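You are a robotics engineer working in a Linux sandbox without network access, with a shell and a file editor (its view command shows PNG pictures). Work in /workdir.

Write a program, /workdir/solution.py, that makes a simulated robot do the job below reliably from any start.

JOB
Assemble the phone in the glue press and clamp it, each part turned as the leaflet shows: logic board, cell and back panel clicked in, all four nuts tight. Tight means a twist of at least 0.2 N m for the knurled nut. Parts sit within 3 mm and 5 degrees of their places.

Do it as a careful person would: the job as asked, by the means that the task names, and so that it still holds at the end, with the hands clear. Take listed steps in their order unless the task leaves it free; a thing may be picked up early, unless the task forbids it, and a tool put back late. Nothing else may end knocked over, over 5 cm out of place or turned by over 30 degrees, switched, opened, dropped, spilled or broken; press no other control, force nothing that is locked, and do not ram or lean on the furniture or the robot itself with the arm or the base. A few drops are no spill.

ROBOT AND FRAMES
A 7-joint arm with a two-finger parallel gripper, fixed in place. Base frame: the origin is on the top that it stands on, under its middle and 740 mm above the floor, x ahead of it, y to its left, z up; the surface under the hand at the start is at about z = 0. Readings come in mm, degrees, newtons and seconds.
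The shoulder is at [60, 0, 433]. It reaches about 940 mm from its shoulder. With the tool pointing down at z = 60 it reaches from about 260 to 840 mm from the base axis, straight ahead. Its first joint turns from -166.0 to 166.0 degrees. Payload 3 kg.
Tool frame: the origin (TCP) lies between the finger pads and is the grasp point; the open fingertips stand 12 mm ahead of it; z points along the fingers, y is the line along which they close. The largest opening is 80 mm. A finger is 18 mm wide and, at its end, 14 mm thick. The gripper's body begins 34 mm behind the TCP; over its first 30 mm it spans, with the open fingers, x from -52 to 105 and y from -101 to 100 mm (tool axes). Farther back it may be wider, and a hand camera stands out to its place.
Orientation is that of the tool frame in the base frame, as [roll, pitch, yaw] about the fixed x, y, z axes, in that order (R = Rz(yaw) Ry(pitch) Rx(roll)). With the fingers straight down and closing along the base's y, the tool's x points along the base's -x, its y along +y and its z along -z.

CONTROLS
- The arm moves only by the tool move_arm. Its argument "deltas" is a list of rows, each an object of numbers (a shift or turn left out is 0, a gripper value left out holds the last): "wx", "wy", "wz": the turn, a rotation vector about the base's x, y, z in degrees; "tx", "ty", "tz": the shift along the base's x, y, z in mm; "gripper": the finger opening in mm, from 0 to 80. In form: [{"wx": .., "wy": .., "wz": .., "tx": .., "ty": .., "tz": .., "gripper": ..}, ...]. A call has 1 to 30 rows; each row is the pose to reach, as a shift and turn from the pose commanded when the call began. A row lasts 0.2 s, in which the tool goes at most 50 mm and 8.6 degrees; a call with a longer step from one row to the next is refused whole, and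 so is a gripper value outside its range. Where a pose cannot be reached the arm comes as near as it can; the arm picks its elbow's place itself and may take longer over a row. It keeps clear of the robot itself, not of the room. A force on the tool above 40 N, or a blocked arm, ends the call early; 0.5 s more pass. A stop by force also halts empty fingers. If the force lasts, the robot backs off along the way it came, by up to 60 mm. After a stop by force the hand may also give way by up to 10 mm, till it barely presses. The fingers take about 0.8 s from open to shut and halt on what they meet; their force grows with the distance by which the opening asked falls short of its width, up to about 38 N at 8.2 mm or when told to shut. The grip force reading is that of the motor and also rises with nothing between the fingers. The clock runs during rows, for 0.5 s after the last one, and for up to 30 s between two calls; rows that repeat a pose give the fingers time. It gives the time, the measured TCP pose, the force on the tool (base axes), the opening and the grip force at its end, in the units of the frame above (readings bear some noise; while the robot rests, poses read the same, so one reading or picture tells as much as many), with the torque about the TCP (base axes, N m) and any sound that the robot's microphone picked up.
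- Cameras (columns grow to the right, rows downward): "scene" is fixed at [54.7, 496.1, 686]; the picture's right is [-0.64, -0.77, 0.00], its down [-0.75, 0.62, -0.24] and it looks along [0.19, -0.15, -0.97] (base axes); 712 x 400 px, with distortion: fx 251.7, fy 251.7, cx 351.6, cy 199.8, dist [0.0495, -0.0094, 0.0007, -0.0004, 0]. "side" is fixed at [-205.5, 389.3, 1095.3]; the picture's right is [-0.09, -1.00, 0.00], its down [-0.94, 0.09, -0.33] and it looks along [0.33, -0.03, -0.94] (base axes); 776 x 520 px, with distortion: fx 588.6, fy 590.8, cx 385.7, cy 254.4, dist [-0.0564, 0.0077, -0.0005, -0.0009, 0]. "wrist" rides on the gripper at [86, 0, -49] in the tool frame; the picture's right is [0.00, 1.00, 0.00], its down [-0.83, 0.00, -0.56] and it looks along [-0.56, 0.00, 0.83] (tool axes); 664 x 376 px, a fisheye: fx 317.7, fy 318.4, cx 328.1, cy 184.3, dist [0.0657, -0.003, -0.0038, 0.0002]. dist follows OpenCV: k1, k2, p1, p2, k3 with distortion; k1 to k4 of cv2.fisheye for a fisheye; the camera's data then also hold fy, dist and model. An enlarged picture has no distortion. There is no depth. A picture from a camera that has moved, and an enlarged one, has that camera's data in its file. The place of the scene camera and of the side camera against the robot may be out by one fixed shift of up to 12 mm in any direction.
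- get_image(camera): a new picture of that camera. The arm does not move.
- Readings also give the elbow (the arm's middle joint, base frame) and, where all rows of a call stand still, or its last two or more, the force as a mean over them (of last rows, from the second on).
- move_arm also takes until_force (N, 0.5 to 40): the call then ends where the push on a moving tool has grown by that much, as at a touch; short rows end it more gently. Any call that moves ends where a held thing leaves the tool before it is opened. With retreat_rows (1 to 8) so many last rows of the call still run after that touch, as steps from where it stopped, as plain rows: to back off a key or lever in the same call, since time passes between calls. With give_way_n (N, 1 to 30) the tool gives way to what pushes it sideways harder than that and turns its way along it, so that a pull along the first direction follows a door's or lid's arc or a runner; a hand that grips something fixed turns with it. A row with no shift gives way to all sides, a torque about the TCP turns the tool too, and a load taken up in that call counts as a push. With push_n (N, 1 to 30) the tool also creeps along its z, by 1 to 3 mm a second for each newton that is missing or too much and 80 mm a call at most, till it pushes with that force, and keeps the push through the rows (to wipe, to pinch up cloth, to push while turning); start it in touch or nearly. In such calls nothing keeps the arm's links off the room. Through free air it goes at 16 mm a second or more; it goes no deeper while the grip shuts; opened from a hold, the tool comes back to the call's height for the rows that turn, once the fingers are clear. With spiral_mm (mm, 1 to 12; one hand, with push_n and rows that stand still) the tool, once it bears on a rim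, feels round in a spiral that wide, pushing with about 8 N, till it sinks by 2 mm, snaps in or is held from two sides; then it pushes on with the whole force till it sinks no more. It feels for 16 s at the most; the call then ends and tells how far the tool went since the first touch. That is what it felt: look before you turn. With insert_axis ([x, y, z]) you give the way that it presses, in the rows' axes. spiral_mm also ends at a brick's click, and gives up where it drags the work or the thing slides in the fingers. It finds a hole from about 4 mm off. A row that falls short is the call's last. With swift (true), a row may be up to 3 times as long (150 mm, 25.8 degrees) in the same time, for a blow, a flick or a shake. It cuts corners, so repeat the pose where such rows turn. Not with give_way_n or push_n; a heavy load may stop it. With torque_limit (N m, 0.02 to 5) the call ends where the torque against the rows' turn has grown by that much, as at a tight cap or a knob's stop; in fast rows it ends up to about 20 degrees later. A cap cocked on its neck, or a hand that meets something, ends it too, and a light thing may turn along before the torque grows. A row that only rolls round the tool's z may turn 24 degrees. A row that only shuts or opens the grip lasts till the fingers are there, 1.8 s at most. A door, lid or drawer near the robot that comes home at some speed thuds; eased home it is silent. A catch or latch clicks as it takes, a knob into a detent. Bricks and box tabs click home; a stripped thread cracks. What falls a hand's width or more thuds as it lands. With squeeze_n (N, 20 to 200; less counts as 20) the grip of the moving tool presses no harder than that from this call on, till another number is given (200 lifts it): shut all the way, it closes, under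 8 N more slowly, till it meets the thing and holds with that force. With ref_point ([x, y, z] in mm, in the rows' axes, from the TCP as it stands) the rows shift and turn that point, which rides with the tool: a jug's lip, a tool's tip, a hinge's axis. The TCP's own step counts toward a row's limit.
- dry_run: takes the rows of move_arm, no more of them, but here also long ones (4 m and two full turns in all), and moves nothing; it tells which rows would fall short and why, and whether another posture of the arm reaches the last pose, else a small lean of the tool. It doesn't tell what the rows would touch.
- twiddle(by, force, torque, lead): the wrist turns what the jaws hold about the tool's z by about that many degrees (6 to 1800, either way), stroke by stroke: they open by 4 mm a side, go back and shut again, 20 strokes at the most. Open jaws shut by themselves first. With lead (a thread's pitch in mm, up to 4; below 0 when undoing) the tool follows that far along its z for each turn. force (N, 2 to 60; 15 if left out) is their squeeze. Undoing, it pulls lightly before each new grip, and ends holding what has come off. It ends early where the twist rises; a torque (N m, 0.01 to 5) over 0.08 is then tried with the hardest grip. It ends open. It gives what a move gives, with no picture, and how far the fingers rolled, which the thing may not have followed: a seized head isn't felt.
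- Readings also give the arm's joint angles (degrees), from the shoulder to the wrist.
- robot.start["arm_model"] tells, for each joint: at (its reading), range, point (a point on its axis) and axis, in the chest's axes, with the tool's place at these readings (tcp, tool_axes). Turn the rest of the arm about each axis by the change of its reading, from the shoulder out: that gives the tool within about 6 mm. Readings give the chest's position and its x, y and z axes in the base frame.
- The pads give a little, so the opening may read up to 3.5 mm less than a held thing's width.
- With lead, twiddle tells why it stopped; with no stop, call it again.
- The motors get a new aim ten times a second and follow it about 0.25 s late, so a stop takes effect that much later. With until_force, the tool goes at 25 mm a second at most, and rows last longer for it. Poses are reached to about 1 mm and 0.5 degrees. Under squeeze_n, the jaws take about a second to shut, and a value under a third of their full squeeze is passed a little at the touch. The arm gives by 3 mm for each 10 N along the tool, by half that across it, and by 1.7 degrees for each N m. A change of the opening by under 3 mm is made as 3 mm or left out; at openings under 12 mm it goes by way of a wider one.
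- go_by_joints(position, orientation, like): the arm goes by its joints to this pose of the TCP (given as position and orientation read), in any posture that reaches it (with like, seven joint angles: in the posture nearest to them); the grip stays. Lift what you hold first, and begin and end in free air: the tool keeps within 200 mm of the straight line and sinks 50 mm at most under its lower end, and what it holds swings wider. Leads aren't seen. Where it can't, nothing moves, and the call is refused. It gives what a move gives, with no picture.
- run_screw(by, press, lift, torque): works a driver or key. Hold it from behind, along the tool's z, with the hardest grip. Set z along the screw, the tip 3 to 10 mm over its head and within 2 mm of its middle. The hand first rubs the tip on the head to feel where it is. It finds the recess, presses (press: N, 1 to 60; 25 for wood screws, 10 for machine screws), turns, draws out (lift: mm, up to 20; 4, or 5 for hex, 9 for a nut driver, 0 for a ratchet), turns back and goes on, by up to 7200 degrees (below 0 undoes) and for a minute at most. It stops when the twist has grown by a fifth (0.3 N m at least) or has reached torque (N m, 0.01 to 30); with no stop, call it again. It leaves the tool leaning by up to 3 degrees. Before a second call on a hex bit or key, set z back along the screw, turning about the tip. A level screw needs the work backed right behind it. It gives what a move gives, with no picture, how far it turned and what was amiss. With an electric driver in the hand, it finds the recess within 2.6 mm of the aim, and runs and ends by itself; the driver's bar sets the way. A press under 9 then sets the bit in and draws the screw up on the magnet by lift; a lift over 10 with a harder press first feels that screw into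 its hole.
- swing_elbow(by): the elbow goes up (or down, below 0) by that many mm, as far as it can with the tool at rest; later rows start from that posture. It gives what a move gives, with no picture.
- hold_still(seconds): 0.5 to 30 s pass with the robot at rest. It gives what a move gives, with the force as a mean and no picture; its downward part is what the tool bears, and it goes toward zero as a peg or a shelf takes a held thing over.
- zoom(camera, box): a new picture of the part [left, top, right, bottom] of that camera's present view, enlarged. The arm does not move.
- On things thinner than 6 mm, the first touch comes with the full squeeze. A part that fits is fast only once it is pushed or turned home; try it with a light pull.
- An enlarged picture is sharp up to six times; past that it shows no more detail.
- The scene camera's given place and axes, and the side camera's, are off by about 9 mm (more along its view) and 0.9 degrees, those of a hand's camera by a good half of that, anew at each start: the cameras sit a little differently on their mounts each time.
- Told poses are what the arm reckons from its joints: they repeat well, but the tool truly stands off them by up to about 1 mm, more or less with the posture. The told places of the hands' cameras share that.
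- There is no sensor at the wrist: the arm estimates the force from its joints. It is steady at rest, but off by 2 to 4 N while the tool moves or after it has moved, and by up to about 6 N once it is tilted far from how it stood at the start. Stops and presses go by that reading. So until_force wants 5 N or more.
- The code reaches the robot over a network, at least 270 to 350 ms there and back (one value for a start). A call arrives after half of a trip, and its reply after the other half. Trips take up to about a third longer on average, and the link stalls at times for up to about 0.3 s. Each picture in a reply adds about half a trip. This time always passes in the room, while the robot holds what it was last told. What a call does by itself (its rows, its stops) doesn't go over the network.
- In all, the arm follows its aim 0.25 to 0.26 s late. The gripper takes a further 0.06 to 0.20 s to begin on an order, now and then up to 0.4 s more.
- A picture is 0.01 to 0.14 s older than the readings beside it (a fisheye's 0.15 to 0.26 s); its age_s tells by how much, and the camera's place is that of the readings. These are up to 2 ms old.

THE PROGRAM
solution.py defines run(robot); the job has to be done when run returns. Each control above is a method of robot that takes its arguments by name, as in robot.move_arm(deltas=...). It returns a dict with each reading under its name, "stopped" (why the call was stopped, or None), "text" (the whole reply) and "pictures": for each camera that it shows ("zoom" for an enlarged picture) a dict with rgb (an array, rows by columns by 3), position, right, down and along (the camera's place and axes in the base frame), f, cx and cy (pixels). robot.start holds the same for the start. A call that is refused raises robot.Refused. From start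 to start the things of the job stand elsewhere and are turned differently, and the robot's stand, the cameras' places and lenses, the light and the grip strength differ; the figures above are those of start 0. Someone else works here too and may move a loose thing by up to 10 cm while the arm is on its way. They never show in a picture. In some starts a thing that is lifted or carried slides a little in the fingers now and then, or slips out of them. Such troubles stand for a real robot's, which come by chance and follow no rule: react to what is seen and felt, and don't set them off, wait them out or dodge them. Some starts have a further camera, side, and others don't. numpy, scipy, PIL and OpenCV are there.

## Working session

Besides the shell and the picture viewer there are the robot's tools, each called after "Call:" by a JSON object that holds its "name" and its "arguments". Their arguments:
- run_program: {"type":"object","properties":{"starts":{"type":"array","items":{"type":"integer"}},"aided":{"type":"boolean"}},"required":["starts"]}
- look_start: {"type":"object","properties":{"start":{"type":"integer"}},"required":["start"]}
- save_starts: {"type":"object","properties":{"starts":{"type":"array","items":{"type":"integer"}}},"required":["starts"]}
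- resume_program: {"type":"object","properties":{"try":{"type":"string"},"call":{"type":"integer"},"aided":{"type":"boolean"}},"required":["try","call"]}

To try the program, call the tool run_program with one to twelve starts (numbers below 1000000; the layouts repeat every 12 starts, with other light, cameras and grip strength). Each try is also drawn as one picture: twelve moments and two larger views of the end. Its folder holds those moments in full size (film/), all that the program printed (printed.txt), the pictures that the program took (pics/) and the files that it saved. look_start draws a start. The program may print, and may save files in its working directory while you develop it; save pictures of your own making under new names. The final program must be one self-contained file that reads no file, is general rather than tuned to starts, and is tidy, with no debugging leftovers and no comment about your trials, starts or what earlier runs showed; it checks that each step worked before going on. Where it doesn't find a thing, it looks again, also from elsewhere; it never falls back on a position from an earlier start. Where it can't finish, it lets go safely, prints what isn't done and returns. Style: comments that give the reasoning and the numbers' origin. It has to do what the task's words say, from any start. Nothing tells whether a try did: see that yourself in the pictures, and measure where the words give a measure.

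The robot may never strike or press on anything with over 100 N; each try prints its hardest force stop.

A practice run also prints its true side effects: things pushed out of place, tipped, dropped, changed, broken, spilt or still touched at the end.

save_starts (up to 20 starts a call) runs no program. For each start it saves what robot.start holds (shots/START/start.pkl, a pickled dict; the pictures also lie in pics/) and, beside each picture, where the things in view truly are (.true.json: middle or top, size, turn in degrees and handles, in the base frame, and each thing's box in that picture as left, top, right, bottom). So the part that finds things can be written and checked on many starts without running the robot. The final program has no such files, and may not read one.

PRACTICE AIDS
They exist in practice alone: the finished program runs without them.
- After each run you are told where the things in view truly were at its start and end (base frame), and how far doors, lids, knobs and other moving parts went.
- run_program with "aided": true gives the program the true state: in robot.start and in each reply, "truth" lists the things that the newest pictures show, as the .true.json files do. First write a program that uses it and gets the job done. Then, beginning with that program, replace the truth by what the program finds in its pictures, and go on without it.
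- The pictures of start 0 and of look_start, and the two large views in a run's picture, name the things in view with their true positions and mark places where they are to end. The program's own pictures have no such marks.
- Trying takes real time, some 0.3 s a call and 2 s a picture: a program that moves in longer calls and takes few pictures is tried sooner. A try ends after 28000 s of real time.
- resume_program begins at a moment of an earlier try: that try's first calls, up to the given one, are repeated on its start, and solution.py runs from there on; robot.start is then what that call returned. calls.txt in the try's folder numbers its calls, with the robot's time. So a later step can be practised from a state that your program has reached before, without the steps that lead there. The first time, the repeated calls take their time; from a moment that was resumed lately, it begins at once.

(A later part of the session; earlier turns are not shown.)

```bash
cd /workdir && cat src/k_hands.py src/l_job.py
```

```text
# ----------------------------------------------------------------------------
# Taking, putting, pressing and turning.
# ----------------------------------------------------------------------------


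def differ(a, b, mm, degrees):
    return norm(a[:3, 3] - b[:3, 3]) > mm or norm(turn_between(a, b)) > degrees


def tips_height(tool):
    return apply(tool, [(-9, 0, TIP), (9, 0, TIP)])[:, 2].min()


class Hands:
    def __init__(self, scout):
        self.scout, self.pilot, self.arm, self.room = scout, scout.pilot, scout.arm, scout.room
        self.planner = Planner(self.room)
        self.width = 0.0        # of the held thing between the pads
        self.begin_step()

    def begin_step(self):
        self.latest = None      # the way last tried
        self.chanced = False    # whether the thing has once been left where it fell
        self.fumbles = 0        # how often the fingers have failed to take it where it lies
        self.planner.failed = []

    def hover(self, way):
        if way.tool is None:
            raise Trouble("the hand has no room there")
        self.latest = way
        goal = shifted(way.tool, way.back)
        if not self.pilot.travel(goal, self.room.chain.solve([goal], way.joints)[0][0]):
            raise Trouble("no free route was found")

    def peek(self, way, point, field):
        """A list with a picture from beside the way's hover pose, if there is room for one."""
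        there = self.pilot.go_to_peek(point, shifted(way.tool, way.back), way.joints)
        return [self.pilot.look(point, field)] if there else []

    def holds(self):
        return abs(self.arm.gap - (self.width - 1)) < 2.5       # the pads give by about 1 mm

    def check_hold(self):
        if not self.holds():
            raise Trouble("it is no longer in the fingers")

    def take(self, thing, seat):
        """Pick the thing up; if it can be done, in such a way that it can be put in the seat."""
        field, views, goal = 2.4 * thing.kind.radius + 40, [], self.room.press @ seat
        for _ in range(5):
            way, self.width = self.planner.way_to_take(thing, goal)
            if way.tool is None:
                way, self.width = self.planner.way_to_take(thing)
            if way.tool is None and len(views) > 1 or self.fumbles >= (2 if thing.stray else 4):
                self.drag(thing)
                raise Trouble("it had to be dragged clear")
            planned = thing.place
            if way.tool is None:
                views = self.scout.views_of(thing.middle, 200, field)
            else:
                self.arm.grip(self.width + OPEN_TO_TAKE)
                if len(views) < 2:
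                    views += self.peek(way, thing.middle, field)
                    if self.scout.measure(thing, views) and differ(planned, thing.place, 6, 10):
                        continue
                self.hover(way)
                views.append(self.pilot.look(thing.middle, field))
            if not self.scout.measure(thing, views[-3:]):
                # It may have been moved between the pictures.
                views, planned = views[-1:], np.eye(4)
                if not self.scout.measure(thing, views):
                    self.scout.miss(thing)
                    raise Trouble("it is not where it was seen")
            if self.fell_home(thing, seat):
                return
            if self.latest is way and not differ(planned, thing.place, 6, 10):
                way = self.planner.taker(thing, self.width)(0, thing.place @ inv(planned) @ way.tool, way.joints)
                if way.tool is not None:
                    return self.grasp(thing, way)
        self.fumble(thing, "no way was found to take it")

    def fumble(self, thing, why):
        self.fumbles += 1
        if thing.stray:         # it may have toppled
            self.scout.miss(thing)
        raise Trouble(why)

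    def fell_home(self, thing, seat):
        """Take a thing that has fallen into its seat, or all but, as put there; but once only."""
        kind, off = thing.kind, inv(self.room.press @ seat) @ thing.place
        near = (norm(off[:2, 3]) < 4 and abs(off[2, 3]) < 5 and tilt_of(off) < 35
                and abs(wrap(yaw_of(off), kind.period or 1)) < 8)
        if near and not self.chanced:
            thing.place, thing.seat, self.chanced = self.room.press @ seat, seat, True
        return thing.seat is not None

    def grasp(self, thing, way):
        arm, back = self.arm, unit(way.back)
        arm.move(shifted(way.tool, 30 * back), step=15, rest=0)
        if not arm.feel(shifted(way.tool, 5 * back), 4) and not arm.settle(way.tool, back, 0.6):
            if thing.stray and tips_height(way.tool) < thing.kind.lowest(thing.place) + 2.5 and thing.kind.top < 4.4:
                arm.feel(shifted(arm.aim, -1.5 * UP), 0.5)      # a thin thing is only caught right at the floor
        if norm(arm.tcp[:3, 3] - way.tool[:3, 3]) > 2:
            arm.move(shifted(way.tool, way.back), step=10)
            self.fumble(thing, "the fingers met something beside it")
        arm.grip(0)
        if not self.holds():
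            arm.grip(self.width + OPEN_TO_TAKE)
            arm.move(shifted(way.tool, way.back), step=10)
            self.fumble(thing, "the fingers did not shut on it")
        self.pilot.held, self.pilot.hold, self.fumbles = thing, inv(arm.tcp) @ thing.place, 0
        arm.move(shifted(arm.aim, way.back), step=10)
        self.check_hold()

    def drag(self, thing):
        """With the fingertips on it, draw a thing that can't be taken to where it can. It is then to be found anew."""
        points = apply(thing.place, thing.kind.skin)
        top = points[np.linalg.norm((points - thing.middle)[:, :2], axis=1) < 9, 2].max()
        spot, leeway = pose(*thing.middle[:2], top, yaw_of(thing.place)), np.full(2, min(10, thing.kind.radius))
        for shift in self.planner.drags(thing)[:24:3]:
            way = self.planner.way_to_touch(spot, thing, leeway, shift)
            if way.tool is not None:
                self.slide(way, shift, 3)
                thing.place = shifted(thing.place, shift)
                break
        self.scout.miss(thing)
        self.planner.failed, self.latest, self.fumbles = [], None, 0

    def release(self, way, place, seat=None):
        thing, self.pilot.held = self.pilot.held, None
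        thing.place, thing.seat = place, seat
        self.arm.grip(self.width + OPEN_TO_LEAVE)
        self.arm.move(shifted(self.arm.aim, way.back), step=10)

    def put(self, seat):
        """Put the held thing in its seat. False if that can't be done the way it is held."""
        arm, pilot, room, thing = self.arm, self.pilot, self.room, self.pilot.held
        inside = seat[2, 3] == FLOOR
        mouth = RIM if inside else STUD_TOP if thing.kind in (SLEEVE, BAR, NUT) else GUIDE_TOP
        views, jams = [], 0
        for _ in range(8):
            self.check_hold()
            way = self.planner.way_to_put(thing, pilot.hold, self.width, room.press @ seat)
            if way.tool is None:
                return False
            spot, hold = apply(room.press, seat[:3, 3] * (0.7, 0.7, 1)), pilot.hold
            planned = inv(room.press) @ way.tool @ hold
            views = views or self.peek(way, spot, 170)
            self.hover(way)
            self.check_hold()
            if not self.scout.measure_hold():
                return False
            if differ(hold, pilot.hold, 3, 5):
                continue
            if not self.scout.measure_press(views + [pilot.look(spot, 170)], inside):
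                self.scout.find_press_again()
                views = []
                continue
            # After a jam, aim a little aside, by turns to all sides.
            tool = shifted(room.press @ planned @ inv(pilot.hold), pose(yaw=137 * jams)[:3, 0] * 0.3 * max(0, jams - 1))
            above = max(0, mouth + 1.5 - seat[2, 3] - way.drop)
            if not arm.feel(shifted(tool, UP * (above + 3)), 5) and not arm.settle(shifted(tool, UP * above), UP, 0.3):
                if above:
                    arm.feel(shifted(arm.aim, -UP * (above + (not way.drop))), 2)
            self.check_hold()
            if arm.tcp[2, 3] - tool[2, 3] < 3:      # a part that clicks rests 1.4 mm high till then
                self.release(way, room.press @ seat, seat)
                return True
            jams += 1
            arm.move(shifted(tool, way.back), step=10)
        raise Trouble("it does not go into its seat")

    def set_aside(self, goal=None):
        """Put the held thing down, where it lay or on a bare spot, so that it can be taken anew for the goal."""
        thing, hold = self.pilot.held, self.pilot.hold
        origin = thing.place
        if least_tip(thing.kind, inv(hold)[None])[0] > 12:
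            return self.tip_over()
        for place in self.places_aside(thing):
            way = self.planner.way_to_put(thing, hold, self.width, place)
            thing.place, thing.stray = place, thing.stray or place is not origin
            useful = way.cost < 14 and (goal is None or self.planner.way_to_take(thing, goal)[0].cost < 18)
            thing.place = origin
            if useful and self.set_down(way):
                return
        self.tip_over()

    def tip_over(self):
        """Set the held thing down as nearly the right way up as the hand can; it is to be found anew as it falls."""
        thing = self.pilot.held
        for spot in self.scout.bare_spots(thing):
            way = self.planner.way_to_tip(thing, self.pilot.hold, self.width, spot)
            if way.tool is not None and self.set_down(way):
                return self.scout.miss(thing)
        raise Trouble("no place was found to put it down")

    def set_down(self, way):
        """Lower the held thing by feel, for a bare spot may be on a tray, and let go. False if nothing bears it."""
        self.hover(way)
        borne = (self.arm.feel(shifted(way.tool, UP * (TRAY_TOP + 4)), 5)
                 or self.arm.feel(shifted(way.tool, -UP * 5 * (not way.drop)), 1.5) or way.drop > 0)
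        if borne:
            self.release(way, shifted(self.arm.tcp @ self.pilot.hold, -UP * way.drop))
        else:
            self.lift_off(way)
        return borne

    def places_aside(self, thing):
        """The thing's rails, if it came from there; then bare spots, with it facing the arm as the press does."""
        def bearing(point):
            return np.degrees(np.arctan2(*(point - self.room.chain.shoulder)[1::-1]))

        if not thing.stray:
            yield thing.place
        for spot in self.scout.bare_spots(thing):
            yaw = yaw_of(self.room.press) + bearing(spot) - bearing(self.room.press[:3, 3])
            yield from (pose(*spot, yaw + turn) for turn in ((0, 45, -45) if thing.kind.period else (0,)))

    def let_go(self):
        """Lower the held thing till it touches, wherever that is, and let go."""
        self.arm.feel(shifted(self.arm.aim, -UP * self.arm.aim[2, 3]), 4)
        self.release(Way(0, None, None, 60 * UP, 0), self.arm.tcp @ self.pilot.hold)

    def inspect(self, thing, views):
        """How the thing lies against its seat, as a pose in the press's axes. One that is far off counts as loose."""
        kind, seat, screen = thing.kind, self.room.press @ thing.seat, self.room.screen(thing)
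        place, sure = judge(kind, seat, views, screen, (1.5, 1.5, 0.7, 2, 2, 3), 4)
        if sure < 0.45 and len(views) > 1:
            place, sure = surest([(place, sure), examine(kind, seat, views, screen)])
        off = inv(seat) @ place
        near = norm(off[:2, 3]) < 7 and tilt_of(off) < 40 and abs(wrap(yaw_of(off), kind.period or 1)) < 20
        return off if sure > 0.4 and near else None

    def look_into_press(self, thing):
        """Inspect the thing from two sides."""
        views = self.scout.views_of(thing.middle, 170, max(90, 2.4 * thing.kind.radius + 30))
        self.scout.measure_press(views, thing.seat[2, 3] == FLOOR)
        off = self.inspect(thing, views)
        if off is None:
            self.scout.miss(thing)
            raise Trouble("it does not lie in its seat")
        return off

    def way_onto(self, thing, height, drag=np.zeros(3)):
        """The way to set the shut fingertips on a built-in thing, which is to be that high in the press."""
        leeway = np.minimum(thing.kind.size[:2] / 2 + 2, 10) * (thing.kind in LOOSE_FITS) + 2
        return self.planner.way_to_touch(self.room.press @ pose(*thing.seat[:2, 3], height),
                                         None if thing.kind is CHASSIS else thing, leeway, drag)

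    def touch(self, way):
        self.arm.grip(0)
        self.hover(way)
        if not self.arm.feel(shifted(way.tool, 5 * UP), 5):
            self.arm.feel(shifted(way.tool, -6 * UP), 1)

    def slide(self, way, shift, step):
        """Draw along what the fingertips come down on: they grip it better than it grips what it lies on."""
        self.touch(way)
        self.arm.move(self.arm.aim, self.arm.aim, shifted(self.arm.aim, shift), step=step, rest=2, push_n=4)
        self.arm.move(shifted(way.tool, shift + way.back), step=15)

    def lift_off(self, way):
        self.arm.move(shifted(way.tool, way.back), step=15)

    def stands_proud(self, thing):
        """Whether the fingertips find the thing higher than it would be in its seat."""
        top = FLOOR if thing.kind is CHASSIS else max(RIM, thing.seat[2, 3] + thing.kind.top)
        way = self.way_onto(thing, top + 2)
        self.touch(way)
        proud = tips_height(self.arm.tcp) - self.room.press[2, 3] - top
        self.lift_off(way)
        if thing.kind is CHASSIS and abs(proud) < 2:
            self.scout.tie_heights(proud)
            return False
        return proud > (0.8 if thing.kind in LOOSE_FITS else 1.5)       # a rib is 2.3 mm high

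    def clicks(self, thing):
        """Press the thing home, no harder than it takes. True if it clicks, or is found to be down already."""
        arm, snaps, top = self.arm, self.arm.snaps, thing.seat[2, 3] + thing.kind.top
        way = self.way_onto(thing, top - 0.3)
        self.touch(way)
        for force in (12, 19, 27, 35):
            if arm.snaps == snaps:
                # The arm gives by 0.3 mm for each newton.
                arm.move(shifted(arm.aim, -UP * (0.3 * force + 5)), step=0.7, until_force=force)
        proud = tips_height(arm.tcp) - self.room.press[2, 3] - top
        self.lift_off(way)
        return arm.snaps > snaps or proud < 0.6         # it rests 1.4 mm high till it clicks

    def rub(self, thing, off, count):
        """Drag a thing that rests on a rib or a wall toward its seat, so that it falls in."""
        toward = -off[:3, 3] * (1, 1, 0)
        # If the pictures' way has failed twice, try all round.
        drag = self.room.press[:3, :3] @ (unit(toward) * (norm(toward) + 1) if count % 3 < 2 and norm(toward) > 0.3
                                          else 2 * pose(yaw=137 * count)[:3, 0])
        top = FLOOR if thing.kind is CHASSIS else max(RIM, thing.seat[2, 3] + thing.kind.top)
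        self.slide(self.way_onto(thing, top + 2, drag), drag, 0.5)

    def make_fast(self, thing):
        """See that the thing lies in its seat, and press it home if it is one that clicks."""
        kind = thing.kind
        off = self.inspect(thing, [self.pilot.look(thing.middle, 2.4 * kind.radius + 30)])
        for count in range(9):
            if off is None or count:
                off = self.look_into_press(thing)
            if kind in (SLEEVE, BAR, NUT):      # threaded on its stud, it can be nowhere else
                return
            if count:
                self.rub(thing, off, count - 1)
            if self.clicks(thing) if kind in CLICK_FITS else not self.stands_proud(thing):
                return
        self.scout.miss(thing)
        raise Trouble("it does not go home")

    def tighten(self, nut):
        """Turn the nut down, stroke by stroke, till three grips in a row meet the twist at once."""
        arm, gap = self.arm, NUT.size[0] + OPEN_TO_TAKE
        way, stroke = self.planner.way_to_turn(nut)
        arm.grip(gap)
        self.hover(way)
        if arm.feel(way.tool, 4):
            raise Trouble("the fingers met something beside the nut")
        before, stops, self.width = nut.turned, 0, NUT.size[0]
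        while stops < (3 if nut.turned > 5.5 * 360 else 10):       # an early stop is likely to be noise
            if nut.turned > before + 11 * 360:
                raise Trouble("the nut turns without getting tight")
            arm.grip(0)
            self.check_hold()
            # The thread's pitch is 1 mm. The reading is noisy, so the limit is well over the 0.2 N m asked;
            # but once the thread's 6.2 turns are used up, it must be one at which a weak grip does not slip.
            arm.move(*(shifted(tool, -UP * k * 7.5 / 360) for k, tool in enumerate(stroke) if k),
                     torque_limit=0.33 if nut.turned < 7.5 * 360 else 0.23)
            stopped, angle = "torque" in (arm.reply["stopped"] or ""), norm(turn_between(way.tool, arm.tcp))
            nut.turned += angle
            stops = 0 if not stopped else stops + 1 if angle < 40 else 1
            arm.grip(gap)
            arm.move(*stroke[:max(1, int(angle / 7.5)):3][::-1], turn=24, swift=True)
            if angle < 10 and not stopped:
                raise Trouble("the hand can't turn that way")
        nut.place = shifted(self.room.press @ nut.seat, -6.2 * UP)
        self.lift_off(way)
# ----------------------------------------------------------------------------
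# The job.
# ----------------------------------------------------------------------------


class Job:
    def __init__(self, robot):
        self.arm, self.room = Arm(robot), Room(robot.start)
        self.pilot = Pilot(self.arm, self.room)
        self.scout = Scout(self.pilot)
        self.hands = Hands(self.scout)
        self.to_do = ([(f"{kind.name} in its place", self.build_in, kind, seat) for kind, seat in STEPS]
                      + [("nut tight", self.tighten, seat) for kind, seat in STEPS if kind is NUT] * 2)     # then once more

    def seated(self, seat):
        return next((thing for thing in self.room.things if thing.seat is seat), None)

    def build_in(self, kind, seat):
        room, hands = self.room, self.hands
        while not self.seated(seat):
            if not self.pilot.held:
                if len(room.of(kind)) < kind.count:
                    self.scout.seek(kind)
                loose = [thing for thing in room.of(kind) if thing.seat is None]
                if len(loose) > 1:
                    loose.sort(key=lambda thing: hands.planner.way_to_take(thing, room.press @ seat)[0].cost)
                hands.take(loose[0], seat)
            elif not hands.put(seat):
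                hands.set_aside(room.press @ seat)
                raise Trouble("it has to be taken another way")
        hands.make_fast(self.seated(seat))

    def tighten(self, seat):
        self.hands.tighten(self.seated(seat))

    def recover(self):
        """Get clear after a step has failed, and note a load that is gone."""
        arm, pilot = self.arm, self.pilot
        if self.hands.latest:
            self.hands.planner.failed.append(self.hands.latest.tool)
        if pilot.held and not self.hands.holds():
            thing, pilot.held = pilot.held, None
            thing.place = arm.tcp @ pilot.hold
            self.scout.miss(thing)
        if not pilot.held and arm.gap > 3:
            arm.grip(min(80, arm.gap + OPEN_TO_LEAVE))
        arm.feel(shifted(arm.tcp, UP * max(0, CARRY + 30 - arm.tcp[2, 3])), 5, 15)

    def work(self):
        while self.to_do:
            name, step, *details = self.to_do[0]
            for attempt in range(16):
                try:
                    step(*details)
                    break
                except (Trouble, self.arm.robot.Refused) as trouble:
                    print(f"{name}: {trouble}")
                    self.recover()
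            else:
                raise Trouble(f"gave up on: {name}")
            self.to_do.pop(0)
            self.hands.begin_step()

    def finish(self):
        """Let go of what is held, and take the hand up and away."""
        try:
            if self.pilot.held:
                self.hands.set_aside()
        except Trouble:
            self.hands.let_go()
        self.arm.move(shifted(self.arm.aim, UP * max(0, 180 - self.arm.aim[2, 3])), step=25)


def run(robot):
    job = Job(robot)
    try:
        # The leaflet is 270 mm high, and the hand may start beside it.
        job.arm.move(shifted(job.arm.aim, UP * max(0, 380 - job.arm.aim[2, 3])))
        job.scout.survey(robot.start["pictures"].values())
        job.work()
    except (Trouble, robot.Refused) as trouble:
        print(trouble)
    try:
        job.finish()
    except (Trouble, robot.Refused) as trouble:
        print(trouble)
    print("Not done: " + ", ".join(step[0] for step in job.to_do) if job.to_do else "Done.")
```

```bash
cd /workdir && cat src/c_fit.py src/d_things.py src/f_find.py
```

```text
def descend(shape, guess, views, spread, reaches, screen, start):
    """From `start`, find the edges within each reach in turn, and move the shape onto them by least squares."""
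    # Each picture's told place is steady to about 0.1 mm, so the views may shift against each other by that.
    prior = np.r_[spread[:3], np.radians(spread[3:]), np.full(3 * len(views), 0.12)]
    x = np.r_[apply(inv(guess), start[:3, 3]), np.radians(turn_between(np.eye(4), inv(guess) @ start)),
              np.zeros(3 * len(views))]
    own = x[6:].reshape(-1, 3)
    place, support = start, 0.0
    for reach in reaches:
        found = []
        for view, off in zip(views, own):
            scale = view.scale(place[:3, 3])
            points, along = shape.seen(apply(inv(place), view.eye), max(shape.length / 900, 3 / scale))
            keep = view.shows(apply(place, points), screen, 6)
            points, along, pixels = points[keep], along[keep] @ place[:3, :3].T, max(2.5, reach * scale)
            found.append((points, pixels) + view.find_edges(apply(place, points) + off, along, pixels))
        if sum(len(f[0]) for f in found) < 12:
            return place, 0.0
        for _ in range(3):
            normal, pull, hits = np.diag(prior ** -2.0), -x / prior ** 2, []
            for k, (view, (points, pixels, uv, n, weight)) in enumerate(zip(views, found)):
                p = apply(place, points) + own[k]
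                seen = view.project(p)
                miss = ((uv - seen) * n).sum(1)
                g = np.stack([((view.project(p + 0.01 * e) - seen) * n).sum(1) / 0.01 for e in np.eye(3)], 1)
                rows = np.zeros((len(p), len(x)))
                rows[:, :6] = np.c_[g @ guess[:3, :3], np.cross(p - place[:3, 3], g) @ guess[:3, :3]]
                rows[:, 6 + 3 * k:9 + 3 * k] = g
                # An edge is found to 0.4 px and known to 0.05 mm; neighbours err alike, so 40 count at most.
                noise = 0.4 ** 2 + (0.05 * view.scale(place[:3, 3])) ** 2
                w = weight / (1 + (4 * miss / pixels) ** 2) / noise / max(1, len(p) / 40)
                normal += rows.T @ (rows * w[:, None])
                pull += rows.T @ (w * miss)
                hits.append(np.minimum(1, 2 * weight) * (miss ** 2 < 6 * noise))
            x += np.linalg.solve(normal, pull)
            place = guess @ twist(x[:3], np.degrees(x[3:6]))
            support = float(np.concatenate(hits).mean())
    return place, support


def fit(shape, guess, views, spread, screen=None, enough=0.8, tries=8):
    """The pose at which the shape's edges lie on those in the pictures, and the share of them that do.

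    spread: how far off the guess may be, as standard deviations along and about its own axes.
    screen: a shape, in the base frame, that hides parts of this one; each view brings its own fingers.
    Edges that run side by side can trap the fit, so it starts anew nearby till the share is enough.
    """
    spread, dice = np.array(spread, float), np.random.default_rng(0)
    reaches = [r for r in (6, 4, 3, 2) if r <= 1.5 * spread[:3].max()] + [1.5, 1, 0.6, 0.4]
    best = descend(shape, guess, views, spread, reaches, screen, guess)
    for k in range(tries - 1):
        if best[1] >= enough:
            break
        # By turns: anywhere about the best pose, or nearer or farther along the line of sight.
        jolt = dice.normal(size=6) * spread * 0.6
        if k % 2 == 0:
            sight = unit(apply(inv(best[0]), views[0].eye))
            jolt = np.r_[sight / norm(sight / spread[:3]) * (0.8 if k % 4 else -0.8), 0, 0, 0]
        start = (best[0] if k < 4 else guess) @ twist(jolt[:3], jolt[3:])
        best = max(best, descend(shape, guess, views, spread, reaches[len(reaches) > 5:], screen, start),
                   key=lambda found: found[1])
    return best


def calibrate(views, places):
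    """The camera's error on its mount, and the press's pose, from where the press seemed to be in each view."""
    corners = at_height(rect(150, 100), 20)
    seen = [apply(inv(view.camera) @ place, corners) for view, place in zip(views, places)]
    first = pose(*places[0][:2, 3], 0, yaw_of(places[0]))

    def misses(x):
        press = apply(first @ twist(x[6:9], x[9:]), corners)
        apart = [apply(view.told @ twist(x[:3], x[3:6]), s) - press for view, s in zip(views, seen)]
        # The mount is off by some 5 mm and 0.5 degrees, and the press stands level on the table.
        return np.r_[np.ravel(apart) / 0.5, x / (5, 5, 5, 0.5, 0.5, 0.5, 50, 50, 0.5, 0.1, 0.1, 10)]

    best = least_squares(misses, np.zeros(12), loss="soft_l1")
    return twist(best.x[:3], best.x[3:6]), first @ twist(best.x[6:9], best.x[9:]), np.abs(best.fun[:-12]).max() * 0.5
# ----------------------------------------------------------------------------
# The things. Their sizes are measured from close pictures. Each has its origin in
# the middle of its underside, and its axes are those of the press once it is built
# in: x along the phone, away from the arrow.
# ----------------------------------------------------------------------------

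CORNERS = [(-1, 1), (1, -1), (-1, -1), (1, 1)]      # crosswise, the order in which one tightens a clamp
STUDS = [(38 * i, 47 * j) for i, j in CORNERS]
BASE_TOP, PAD_TOP, GUIDE_TOP, STUD_TOP = 12.0, 15.0, 30.4, 58.6
FLOOR, RIM = PAD_TOP + 3.0, PAD_TOP + 8.0           # of the chassis in the press
TRAY_TOP, RAIL_TOP = 8.0, 16.0                      # the parts are laid out on rails, on two trays


def block(sx, sy, height, r=0.0):
    return Shape().prism(rect(sx, sy, r=r), 0, height)


def press_shape():
    s = Shape().prism(rect(189.4, 129.4), 0, BASE_TOP, "top").prism(rect(124, 58), BASE_TOP, PAD_TOP, "top")
    s.line([(-72.5, -12.4), (-72.5, 12.4), (-89.8, 0)], BASE_TOP)
    bevel = GUIDE_TOP - 1.6                         # the guides lead in by 1.5 mm
    for i in (1, -1):
        s.prism(rect(3.7, 69.2, i * 65.8), BASE_TOP, GUIDE_TOP, "top")
        s.prism(rect(5.2, 69.2, i * 65), BASE_TOP, bevel, "")
        s.line([(i * 62.4, -29.4), (i * 62.4, 29.4)], bevel, False)
    for i, j in CORNERS:
        s.prism(rect(12.1, 3.7, i * 56.35, j * 32.75), BASE_TOP, GUIDE_TOP, "")
        s.line(np.array([(62.4, 34.6), (50.3, 34.6), (50.3, 30.9), (62.4, 30.9)]) * (i, j), GUIDE_TOP, False)
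        s.prism(rect(12.1, 5.2, i * 56.35, j * 32), BASE_TOP, bevel, "")
        s.line([(i * 62.4, j * 29.4), (i * 50.3, j * 29.4)], bevel, False)
        s.line(circle(7.6, 86 * i, 56 * j, 12), BASE_TOP + 1.5)
    for x, y in STUDS:
        s.prism(circle(6, x, y, 12), BASE_TOP, 35.7, "").prism(circle(6, x, y, 12), 35.7, STUD_TOP - 1, "side foot")
        s.line(circle(4, x, y, 12), STUD_TOP)
    return s


def chassis_shape():
    s = Shape().prism(rect(124, 58, r=4), 0, 3, "foot").line(rect(124, 58, r=4), 8).line(rect(120, 54), 8)
    for i in (1, -1):
        s.prism(rect(2, 54, i * 61), 3, 8, "").prism(rect(120, 2, 0, i * 28), 3, 8, "")
    for rib in (rect(1.5, 54, -25.25), rect(1.5, 54, 40.85), rect(34, 1.5, -43, 12.25),
                rect(18.4, 1.5, 50.8, -5.25), rect(1.5, 14, -45.3, 20)):
        s.prism(rib, 3, 5.3, "top")
    return s.line(rect(56.5, 12.2, 8), 3)


def board_shape(sx, sy, hole, chips):
    s = block(sx, sy, 2.1)
    for outline, top in chips:
        s.prism(outline, 2.1, top)
    for i, j in CORNERS:
        s.line(circle(3.5, hole[0] * i, hole[1] * j, 12), 2.1)
    return s


def ring_shape(wide, flat, bore, z0, z1):
    """A ring with chamfered rims, by the diameters of its wall, its flat ends and its bore. The bore starts at 0."""
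    chamfer = min(1, (wide - flat) / 2)
    s = Shape().prism(circle(wide), z0 + chamfer, z1 - chamfer, "top side foot chamfered")
    return s.line(circle(flat), z1).line(circle(bore), z1).line(circle(flat), z0, facing=-1).line(circle(bore), 0, facing=-1)


class Kind:
    """What is known of a kind of thing.

    paint: patches (outline, colour) of its top, the most telling one first.
    under: the colour of its other faces.
    period: the turn after which it looks the same again; 0 for a round thing.
    bites: how far below its top the fingertips may take it, the best first. A board is taken under its chips.
    ups: the directions in it that may point up once it is built in.
    chips: where else it can be taken, each as the fingers' yaw, x, y and the width between them.
    """

    def __init__(self, name, shape, paint, under, period, bites=(), count=1, ups=(UP,), chips=()):
        self.name, self.shape, self.paint, self.under = name, shape, paint, under
        self.period, self.bites, self.count, self.ups, self.chips = period, bites, count, np.array(ups), chips
        corners = np.array(shape.edges)[:, :6].reshape(-1, 3)
        self.size = np.r_[2 * corners[:, :2].max(0), corners[:, 2].max()]
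        self.radius = np.hypot(*corners[:, :2].T).max()
        self.top = self.size[2]
        self.middle = UP * self.top / 2
        self.ends = [twist(self.middle, (90 - 90 * up[2], 0, 0)) @ twist(-self.middle) for up in ups]
        outline = rect(*self.size[:2]) if period else circle(self.size[0], n=12)
        self.solid = shape if chips else Shape().prism(outline, 0, self.top)        # what the fingers keep clear of
        self.skin = skin(self.size * (-0.5, -0.5, 0), self.size * (0.5, 0.5, 1), 5)

    def turned(self, place, turn):
        """The pose after a turn, given in base axes, about the thing's middle."""
        middle = apply(place, self.middle)
        return twist(middle, turn) @ twist(-middle) @ place

    def likest(self, place, other):
        """Of the poses that look the same as this one, the one that is turned most like the other."""
        alike = [place @ end @ pose(yaw=yaw) for end in self.ends for yaw in range(0, 360, self.period or 10)]
        return min(alike, key=lambda one: norm(turn_between(one, other)))

    def levelled(self, place):
        """The nearest pose that has a face of its box down."""
        up = place[2, :3]
        face = np.eye(3)[np.abs(up).argmax()] * np.sign(up)
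        if not self.period and abs(up[2]) < 0.5 ** 0.5:
            face = unit(up * (1, 1, 0))
        axis = np.cross(place[:3, :3] @ face, UP)
        return self.turned(place, unit(axis) * np.degrees(np.arcsin(norm(axis))))

    def lowest(self, place):
        if self.period:
            return apply(place, self.skin)[:, 2].min()
        return place[2, 3] + min(0, self.top * place[2, 2]) - self.radius * norm(place[2, :2])


# Colours as the wrist camera shows them in plain light. Grey stands for any shade of it.
GREY, SILVER, BLUE, GREEN, TEAL = (128, 128, 128), (170, 170, 170), (55, 85, 135), (60, 105, 75), (58, 150, 143)
RED, ORANGE, YELLOW, BEIGE = (170, 62, 56), (215, 135, 70), (160, 130, 60), (170, 163, 137)

PRESS = Kind("press", press_shape(),
             [(rect(110, 44), BLUE), (rect(5, 8, -77), YELLOW), (rect(12, 90, 81), GREY)], GREY, 360)
PRESS.top = PAD_TOP - 1         # it is known by its base and pad, not by its studs
CHASSIS = Kind("chassis", chassis_shape(),
               [(rect(50, 8, 8), ORANGE), (rect(50, 12, 8, 17), GREY), (rect(50, 12, 8, -17), GREY)], GREY, 360, (5, 3))
CHASSIS.solid = CHASSIS.shape   # the fingers may reach into it
CAMERA = Kind("camera", block(12.8, 12.8, 3.7).prism(circle(10), 3.7, 4.9).line(circle(5.4), 4.9),
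              [(rect(1.5, 1.5, 4.9 * i, 4.9 * j), YELLOW) for i, j in CORNERS] + [(rect(6, 6), GREY)],
              YELLOW, 90, (3.5, 2.5))
BUZZER = Kind("buzzer", block(17.2, 12.8, 4.4).line(rect(10, 8), 4.5), [(rect(15, 11), SILVER)], SILVER, 180, (2.8, 1.8))
SPEAKER = Kind("speaker", block(17.1, 19.8, 4.6).line(rect(10.4, 14.2, r=5.15), 4.6),
               [(rect(1.5, 17, 7 * i), RED) for i in (1, -1)] + [(rect(6, 8), GREY)], RED, 180, (3, 2))
PORT = Kind("port board",
            board_shape(17.1, 30.3, (6.1, 12.4), [(rect(8, 10, -3, 7), 4.2), (rect(7, 8, 3.5, -10), 3.8)]),
            [(rect(5, 14, 5, 3), BLUE), (rect(5, 10, -4.5, -5), BLUE), (rect(5, 7, -3, 7), GREY),
             (rect(4, 5, 3.5, -10), GREY)], BLUE, 360, (4.1, 3.6), chips=[(90, -3, 7, 8), (0, 0.5, -1, 26)])
LOGIC = Kind("logic board",
             board_shape(32.8, 37.3, (14, 16), [(rect(15.2, 24, -7.2, -4), 4), (rect(8.6, 20, 9.6, 6), 4.35)]),
             [(rect(12, 6, -4, 14), GREEN), (rect(8, 8, 7, -11), GREEN), (rect(12, 20, -7.2, -4), GREY),
              (rect(5, 16, 9.6, 6), ORANGE)], GREEN, 360, (4.2, 3.7), chips=[(90, -0.45, 2, 28.7), (0, -7.2, -4, 24)])
CELL = Kind("cell", block(63.4, 52.8, 4.5).line([(-25.4, -26.4), (-25.4, 26.4)], 4.5, False),
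            [(rect(3, 46, -28.5), YELLOW), (rect(50, 46, 3), GREY)], GREY, 360, (2.8, 1.8))
PANEL = Kind("back panel", block(124, 58, 1.5, 4).line(circle(13, -53.3, 20), 1.5).line(circle(9.5, -53.3, 20), 1.5),
             [(rect(86, 50), TEAL), (rect(5, 5, 53.3, -20), TEAL), (rect(5, 5, -53.3, 20), GREY)],
             TEAL, 360, (3.5, 2, 0.9))
PLATE = Kind("pressure plate", Shape().prism(rect(123, 57, r=4), 0, 3, "foot").prism(rect(123, 57, r=4), 3, 10),
             [(rect(112, 48), BEIGE)], GREY, 180, (7, 4))
SLEEVE = Kind("sleeve", ring_shape(15, 14, 7.2, 0, 23), [(rect(9, 9), GREY)], GREY, 0, (10, 6), 4, (UP, -UP))
BAR = Kind("bar", block(20, 118, 10, 3).line(circle(7.2, 0, 47), 10).line(circle(7.2, 0, -47), 10)
           .line(circle(7.2, 0, 47), 0, facing=-1).line(circle(7.2, 0, -47), 0, facing=-1),
           [(rect(14, 80), RED)], RED, 180, (6.5, 4), 2, (UP, -UP))
NUT = Kind("nut", ring_shape(25.5, 22.9, 6.5, 5, 13).prism(circle(14), 0, 5, "side foot"),
           [(rect(4, 12, 7 * i), YELLOW) for i in (1, -1)], YELLOW, 0, (4.2, 3), 4)
# The most telling looks first: a plain grey thing is easily seen in a detail of another.
KINDS = [PANEL, CHASSIS, PLATE, CELL, BAR, LOGIC, PORT, SPEAKER, CAMERA, NUT, SLEEVE, BUZZER]

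# The leaflet's steps: each kind with its seat in the press. A nut slides on till its thread takes, 6.9 mm down.
STEPS = ([(CHASSIS, pose(0, 0, PAD_TOP)),
          (CAMERA, pose(-53, 20, FLOOR)), (BUZZER, pose(-35.25, 20, FLOOR)),
          (SPEAKER, pose(50.8, -16.5, FLOOR)), (PORT, pose(50.8, 11.25, FLOOR)),
          (LOGIC, pose(-43, -7.75, FLOOR)), (CELL, pose(7.8, 0, FLOOR)),
          (PANEL, pose(0, 0, RIM + 0.4)), (PLATE, pose(0, 0, RIM + 2))]
         + [(SLEEVE, pose(x, y, BASE_TOP)) for x, y in STUDS]
         + [(BAR, pose(x, 0, BASE_TOP + SLEEVE.top)) for x in (-38, 38)]
         + [(NUT, pose(x, y, STUD_TOP - 6.9)) for x, y in STUDS])
LOOSE_FITS, CLICK_FITS = (CAMERA, BUZZER, SPEAKER, PORT), (LOGIC, CELL, PANEL)
# ----------------------------------------------------------------------------
# Searching a picture for a kind of thing.
# ----------------------------------------------------------------------------


def chroma(rgb):
    """Colours as complex numbers: the angle is the hue, the size the saturation."""
    r, g, b = np.moveaxis(np.asarray(rgb, np.float32), -1, 0)
    return (r - (g + b) / 2 + 0.866j * (g - b)) / (r + g + b + 40)


def likeness(seen, colour):
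    """How well chromas fit a paint, 0 to 1. Glare pales a colour, and a cast shifts it by up to 0.05."""
    want = complex(chroma(colour))
    if abs(want) < 0.01:
        return np.exp(-np.abs(seen / 0.12) ** 2)
    turned = seen * abs(want) / want
    pale = np.maximum(0.55 * abs(want) - turned.real, 0) / (0.03 + 0.12 * abs(want))
    loud = np.maximum(turned.real - 2 * abs(want), 0) / 0.05
    return np.exp(-pale ** 2 - loud ** 2 - (turned.imag / (0.05 + 0.3 * np.abs(turned.real))) ** 2)


def patch_points(outline):
    low, high = outline.min(0), outline.max(0)
    return np.stack(np.meshgrid(*np.linspace(low, high, 6).T), -1).reshape(-1, 2)


def paint_match(kind, place, views, screen):
    """How well the pictures show the thing's colours where it is thought to be."""
    facing = [unit(apply(inv(place), view.eye) - kind.middle)[2] for view in views]
    patches, worth = [(at_height(patch_points(outline), kind.top - 0.5), colour) for outline, colour in kind.paint], 1
    if max(facing) > 0.3:
        views = [view for view, share in zip(views, facing) if share > 0.3]
    else:
        # Its top is turned away. A plain underside says less than a top of several colours.
        worth = 1 if all(colour == kind.under for _, colour in patches) else 0.7
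        patches = [((kind.skin - kind.middle) * 0.6 + kind.middle, kind.under)]
    marks = []
    for points, colour in patches:
        points, seen = apply(place, points), []
        for view in views:
            if (shown := view.shows(points, screen)).sum() > 8:
                rgb = sample(view.rgb, view.project(points[shown]))
                # A light paint reads 95 or more; the chassis's floor and the plate's foam some 50 or less.
                light = np.clip((rgb.mean(1) - 50) / 35, 0, 1) if colour in (BEIGE, SILVER) else 1
                seen.append((likeness(chroma(rgb), colour) * light).mean())
        if seen:
            marks.append(min(seen) if colour == GREY else max(seen))        # glare can make any one view grey
    return worth * float(np.exp(np.log(np.array(marks) + 0.05).mean()) / 1.05) if marks else 0.5


def edge_field(tones):
    """Per pixel, the edge's doubled direction as a complex number whose size nears 1 for a clear edge."""
    gx, gy = (cv2.Sobel(tones, cv2.CV_32F, *order) / 8 for order in ((1, 0), (0, 1)))
    strength = (gx * gx + gy * gy).sum(2) + 0.02 ** 2
    field = np.dstack([(gx * gx - gy * gy).sum(2) / strength, 2 * (gx * gy).sum(2) / strength])
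    return cv2.GaussianBlur(field, (0, 0), 0.7).view(np.complex64)[..., 0]


def from_above(view, middle, extent, height, cell):
    """The picture redrawn on a level square: the pixels' places, their tones, and which of them it shows."""
    ticks = np.arange(-extent / 2, extent / 2, cell)
    grid = np.dstack(np.meshgrid(middle[0] + ticks, middle[1] + ticks, [height]))
    uv = view.project(grid)
    blur = round(max(0.6, 0.5 * cell * view.scale(np.r_[middle[:2], height])), 1)
    return grid, cv2.GaussianBlur(sample(view.tones(blur), uv), (0, 0), 0.5), view.inside(uv)


def peaks(score, apart, most, least):
    score = score.copy()
    for _ in range(most):
        row, column = np.unravel_index(score.argmax(), score.shape)
        if score[row, column] < least:
            return
        yield float(score[row, column]), (row, column)
        cv2.circle(score, (int(column), int(row)), int(apart), 0, -1)


def search(kind, view, middle, extent, level, most=4):
    """Scores and poses of likely upright things at about that level, in a square round the middle.

    The picture is redrawn in the plane of the thing's top, and where it has the thing's main
    colour it is matched with the thing's edges at every turn.
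    """
    cell = np.clip(kind.radius / 20, 0.7, 4)        # mm to a pixel: each thing is drawn at about one size
    half = int(kind.radius / cell) + 2
    grid, tones, shown = from_above(view, middle, extent, level + kind.top, cell)
    outline, colour = kind.paint[0]
    coloured = cv2.GaussianBlur(np.float32(likeness(chroma(np.exp(tones) - 40), colour) * shown), (0, 0), 0.8)
    coloured = cv2.dilate(coloured, np.ones((2 * int(norm(outline.mean(0)) / cell) + 3,) * 2, np.uint8))
    rows, columns = np.nonzero(coloured > 0.3)
    if not len(rows):
        return []
    crop = np.s_[max(rows.min() - half, 0):rows.max() + half, max(columns.min() - half, 0):columns.max() + half]
    grid, coloured, field = grid[crop], coloured[crop], edge_field(tones[crop]) * shown[crop]
    padded = [fft.next_fast_len(n + half) for n in field.shape]
    spectrum = fft.fft2(field, padded)
    points, along = kind.shape.seen(UP * 1e5, cell / 2)
    near = np.abs(points[:, 2] - kind.top) < (5.5 if kind is CHASSIS else 3)
    edges, along = points[near] @ (1, 1j, 0) / cell, along[near] @ (1, 1j, 0)
    normals = -along ** 2 / (np.abs(along) + 1e-9) / np.abs(along).sum()
    best, best_yaw = np.zeros(field.shape), np.zeros(field.shape)
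    for yaw in np.arange(0, kind.period or 1, min(10, 130 / half)):     # the rim moves by 2.3 pixels a step
        turn = np.exp(1j * np.radians(yaw))
        kernel = np.zeros(padded, np.complex64)
        np.add.at(kernel, (np.rint((edges * turn).imag).astype(int), np.rint((edges * turn).real).astype(int)),
                  normals * turn ** 2)
        score = fft.ifft2(spectrum * fft.fft2(kernel).conj()).real[:len(best), :best.shape[1]]
        best_yaw[score > best] = yaw
        best = np.maximum(best, score)
    return [(score, pose(*grid[at][:2], level, best_yaw[at]))
            for score, at in peaks(best * coloured, 0.6 * min(kind.size[:2]) / cell, most, 0.15)]


def find_leaflet(view, press):
    """The leaflet's pose, by its four edges, and how clear the faintest of them is. It faces the press's +y side."""
    field = edge_field(view.tones(2.5)).view(np.float32).reshape(*view.rgb.shape[:2], 2)
    share = np.linspace(-0.45, 0.45, 16)[:, None]
    middles = np.array([(0, 0, 0), (0, 0, 306), (-210, 0, 153), (210, 0, 153)], float)[:, None]
    along = np.array([(420, 0, 0), (420, 0, 0), (0, 0, 306), (0, 0, 306)], float)[:, None]
    shifts = np.dstack(np.meshgrid(np.arange(-160, 160, 4), np.arange(120, 300, 4), [0])).reshape(-1, 1, 1, 3)
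    best = (0, None)
    for yaw in np.arange(-25, 25.1, 1.5):
        leaning = pose(yaw=yaw) @ SHEET
        points = apply(press, apply(leaning, middles + share * along) + shifts)
        uv, n = view.normals(points, unit(along) @ (press @ leaning)[:3, :3].T)
        seen = sample(field, uv)
        edges = ((seen[..., 0] * (n[..., 0] ** 2 - n[..., 1] ** 2) + 2 * seen[..., 1] * n[..., 0] * n[..., 1])
                 * view.inside(uv)).mean(2)
        score = edges.mean(1) + edges.min(1)
        k = score.argmax()
        best = max(best, (score[k] / 2, press @ pose(*shifts[k, 0, 0], yaw)), key=lambda b: b[0])
    return best


def find_press(view, middle, extent):
    """The press's pose, either way round, and the share of its edges that the picture bears out."""
    found = [fit(PRESS.shape, place, [view], (5, 5, 8, 0.5, 0.5, 1.5), enough=0.9, tries=12)
             for score, place in search(PRESS, view, middle, extent, 0, 2) if score > 0.25]
    return surest(found + [(None, 0.0)])


def surest(found):
    return max(found, key=lambda f: f[1])


def judge(kind, guess, views, screen, spread, tries):
    """The pose that the edges give, and how sure that is by edges and colours, 0 to 1."""
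    place, support = fit(kind.shape, guess, views, spread, screen, 0.8, tries)
    return place, support * paint_match(kind, place, views, screen) ** 0.5


def upright(kind, place):
    return pose(*(apply(place, kind.middle) - kind.middle), yaw_of(place))


def examine(kind, guess, views, screen, enough=0.7):
    """The pose of a thing near the guess and how sure that is. Short of enough, it may be tipped."""
    level, loose = (3, 3, 5, 1, 1, 4), (3, 3, 4, 10, 10, 5)
    best = judge(kind, upright(kind, guess), views, screen, level, 4)
    if kind.period == 360:
        best = surest([best, judge(kind, upright(kind, best[0]) @ pose(yaw=180), views, screen, level, 4)])
    if 0.12 < best[1] < enough or tilt_of(guess) > 5:
        starts = [guess] + [kind.turned(upright(kind, best[0]), pose(yaw=yaw)[:3, 0] * tip)
                            for tip in ((15,) if kind.period else (22, 48)) for yaw in range(0, 360, 45)]
        tipped = surest(judge(kind, start, views, screen, loose, 1) for start in starts)
        tipped = surest([tipped, judge(kind, tipped[0], views, screen, loose, 5)])
        if tipped[1] > best[1] + 0.08:
            return tipped
    return best


def showing(views, point, screen):
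    return [view for view in views if view.shows(point[None], screen, 10)[0]]


def sightings(kind, views, screen, doubt):
    """The likeliest places of the things of a kind as they are laid out. doubt(place) lowers the score of a place."""
    level = RAIL_TOP if kind.period else TRAY_TOP / 2
    hits = [(place, score * doubt(place)) for view in views
            for score, place in search(kind, view, *view.field(), level, kind.count + 3)
            if showing([view], apply(place, kind.middle), screen)]
    found = []
    for guess, score in sorted(hits, key=lambda hit: -hit[1]):
        if score < 0.2 or len(found) == kind.count + 4 or sum(sure > 0.6 for _, sure in found) == kind.count:
            break
        middle = apply(guess, kind.middle)
        if all(norm((middle - apply(place, kind.middle))[:2]) > 0.6 * min(kind.size[:2]) for place, _ in found):
            enough = 0.55 if len(found) < kind.count else 0
            place, sure = examine(kind, guess, showing(views, middle, screen), screen, enough)
            found.append((place, sure * score ** 0.5))
    return [place for place, sure in sorted(found, key=lambda f: -f[1])[:kind.count] if sure > 0.25]


def bareness(views, grid):
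    """For each point of a level grid, the number of cells to the nearest edge or unseen point."""
    edges = np.ones(grid.shape[:2])
    for view in views:
        # Edges are widened, for raised ones are displaced. Glare makes speckles, but not in all the pictures.
        seen = cv2.dilate(np.abs(edge_field(sample(view.tones(3), view.project(grid)))), np.ones((3, 3)))
        edges = np.minimum(edges, np.where(view.shows(grid.reshape(-1, 3)).reshape(edges.shape), seen, 1))
    return cv2.distanceTransform(np.pad(np.uint8(edges < 0.6), 1), cv2.DIST_L2, 5)[1:-1, 1:-1]
```

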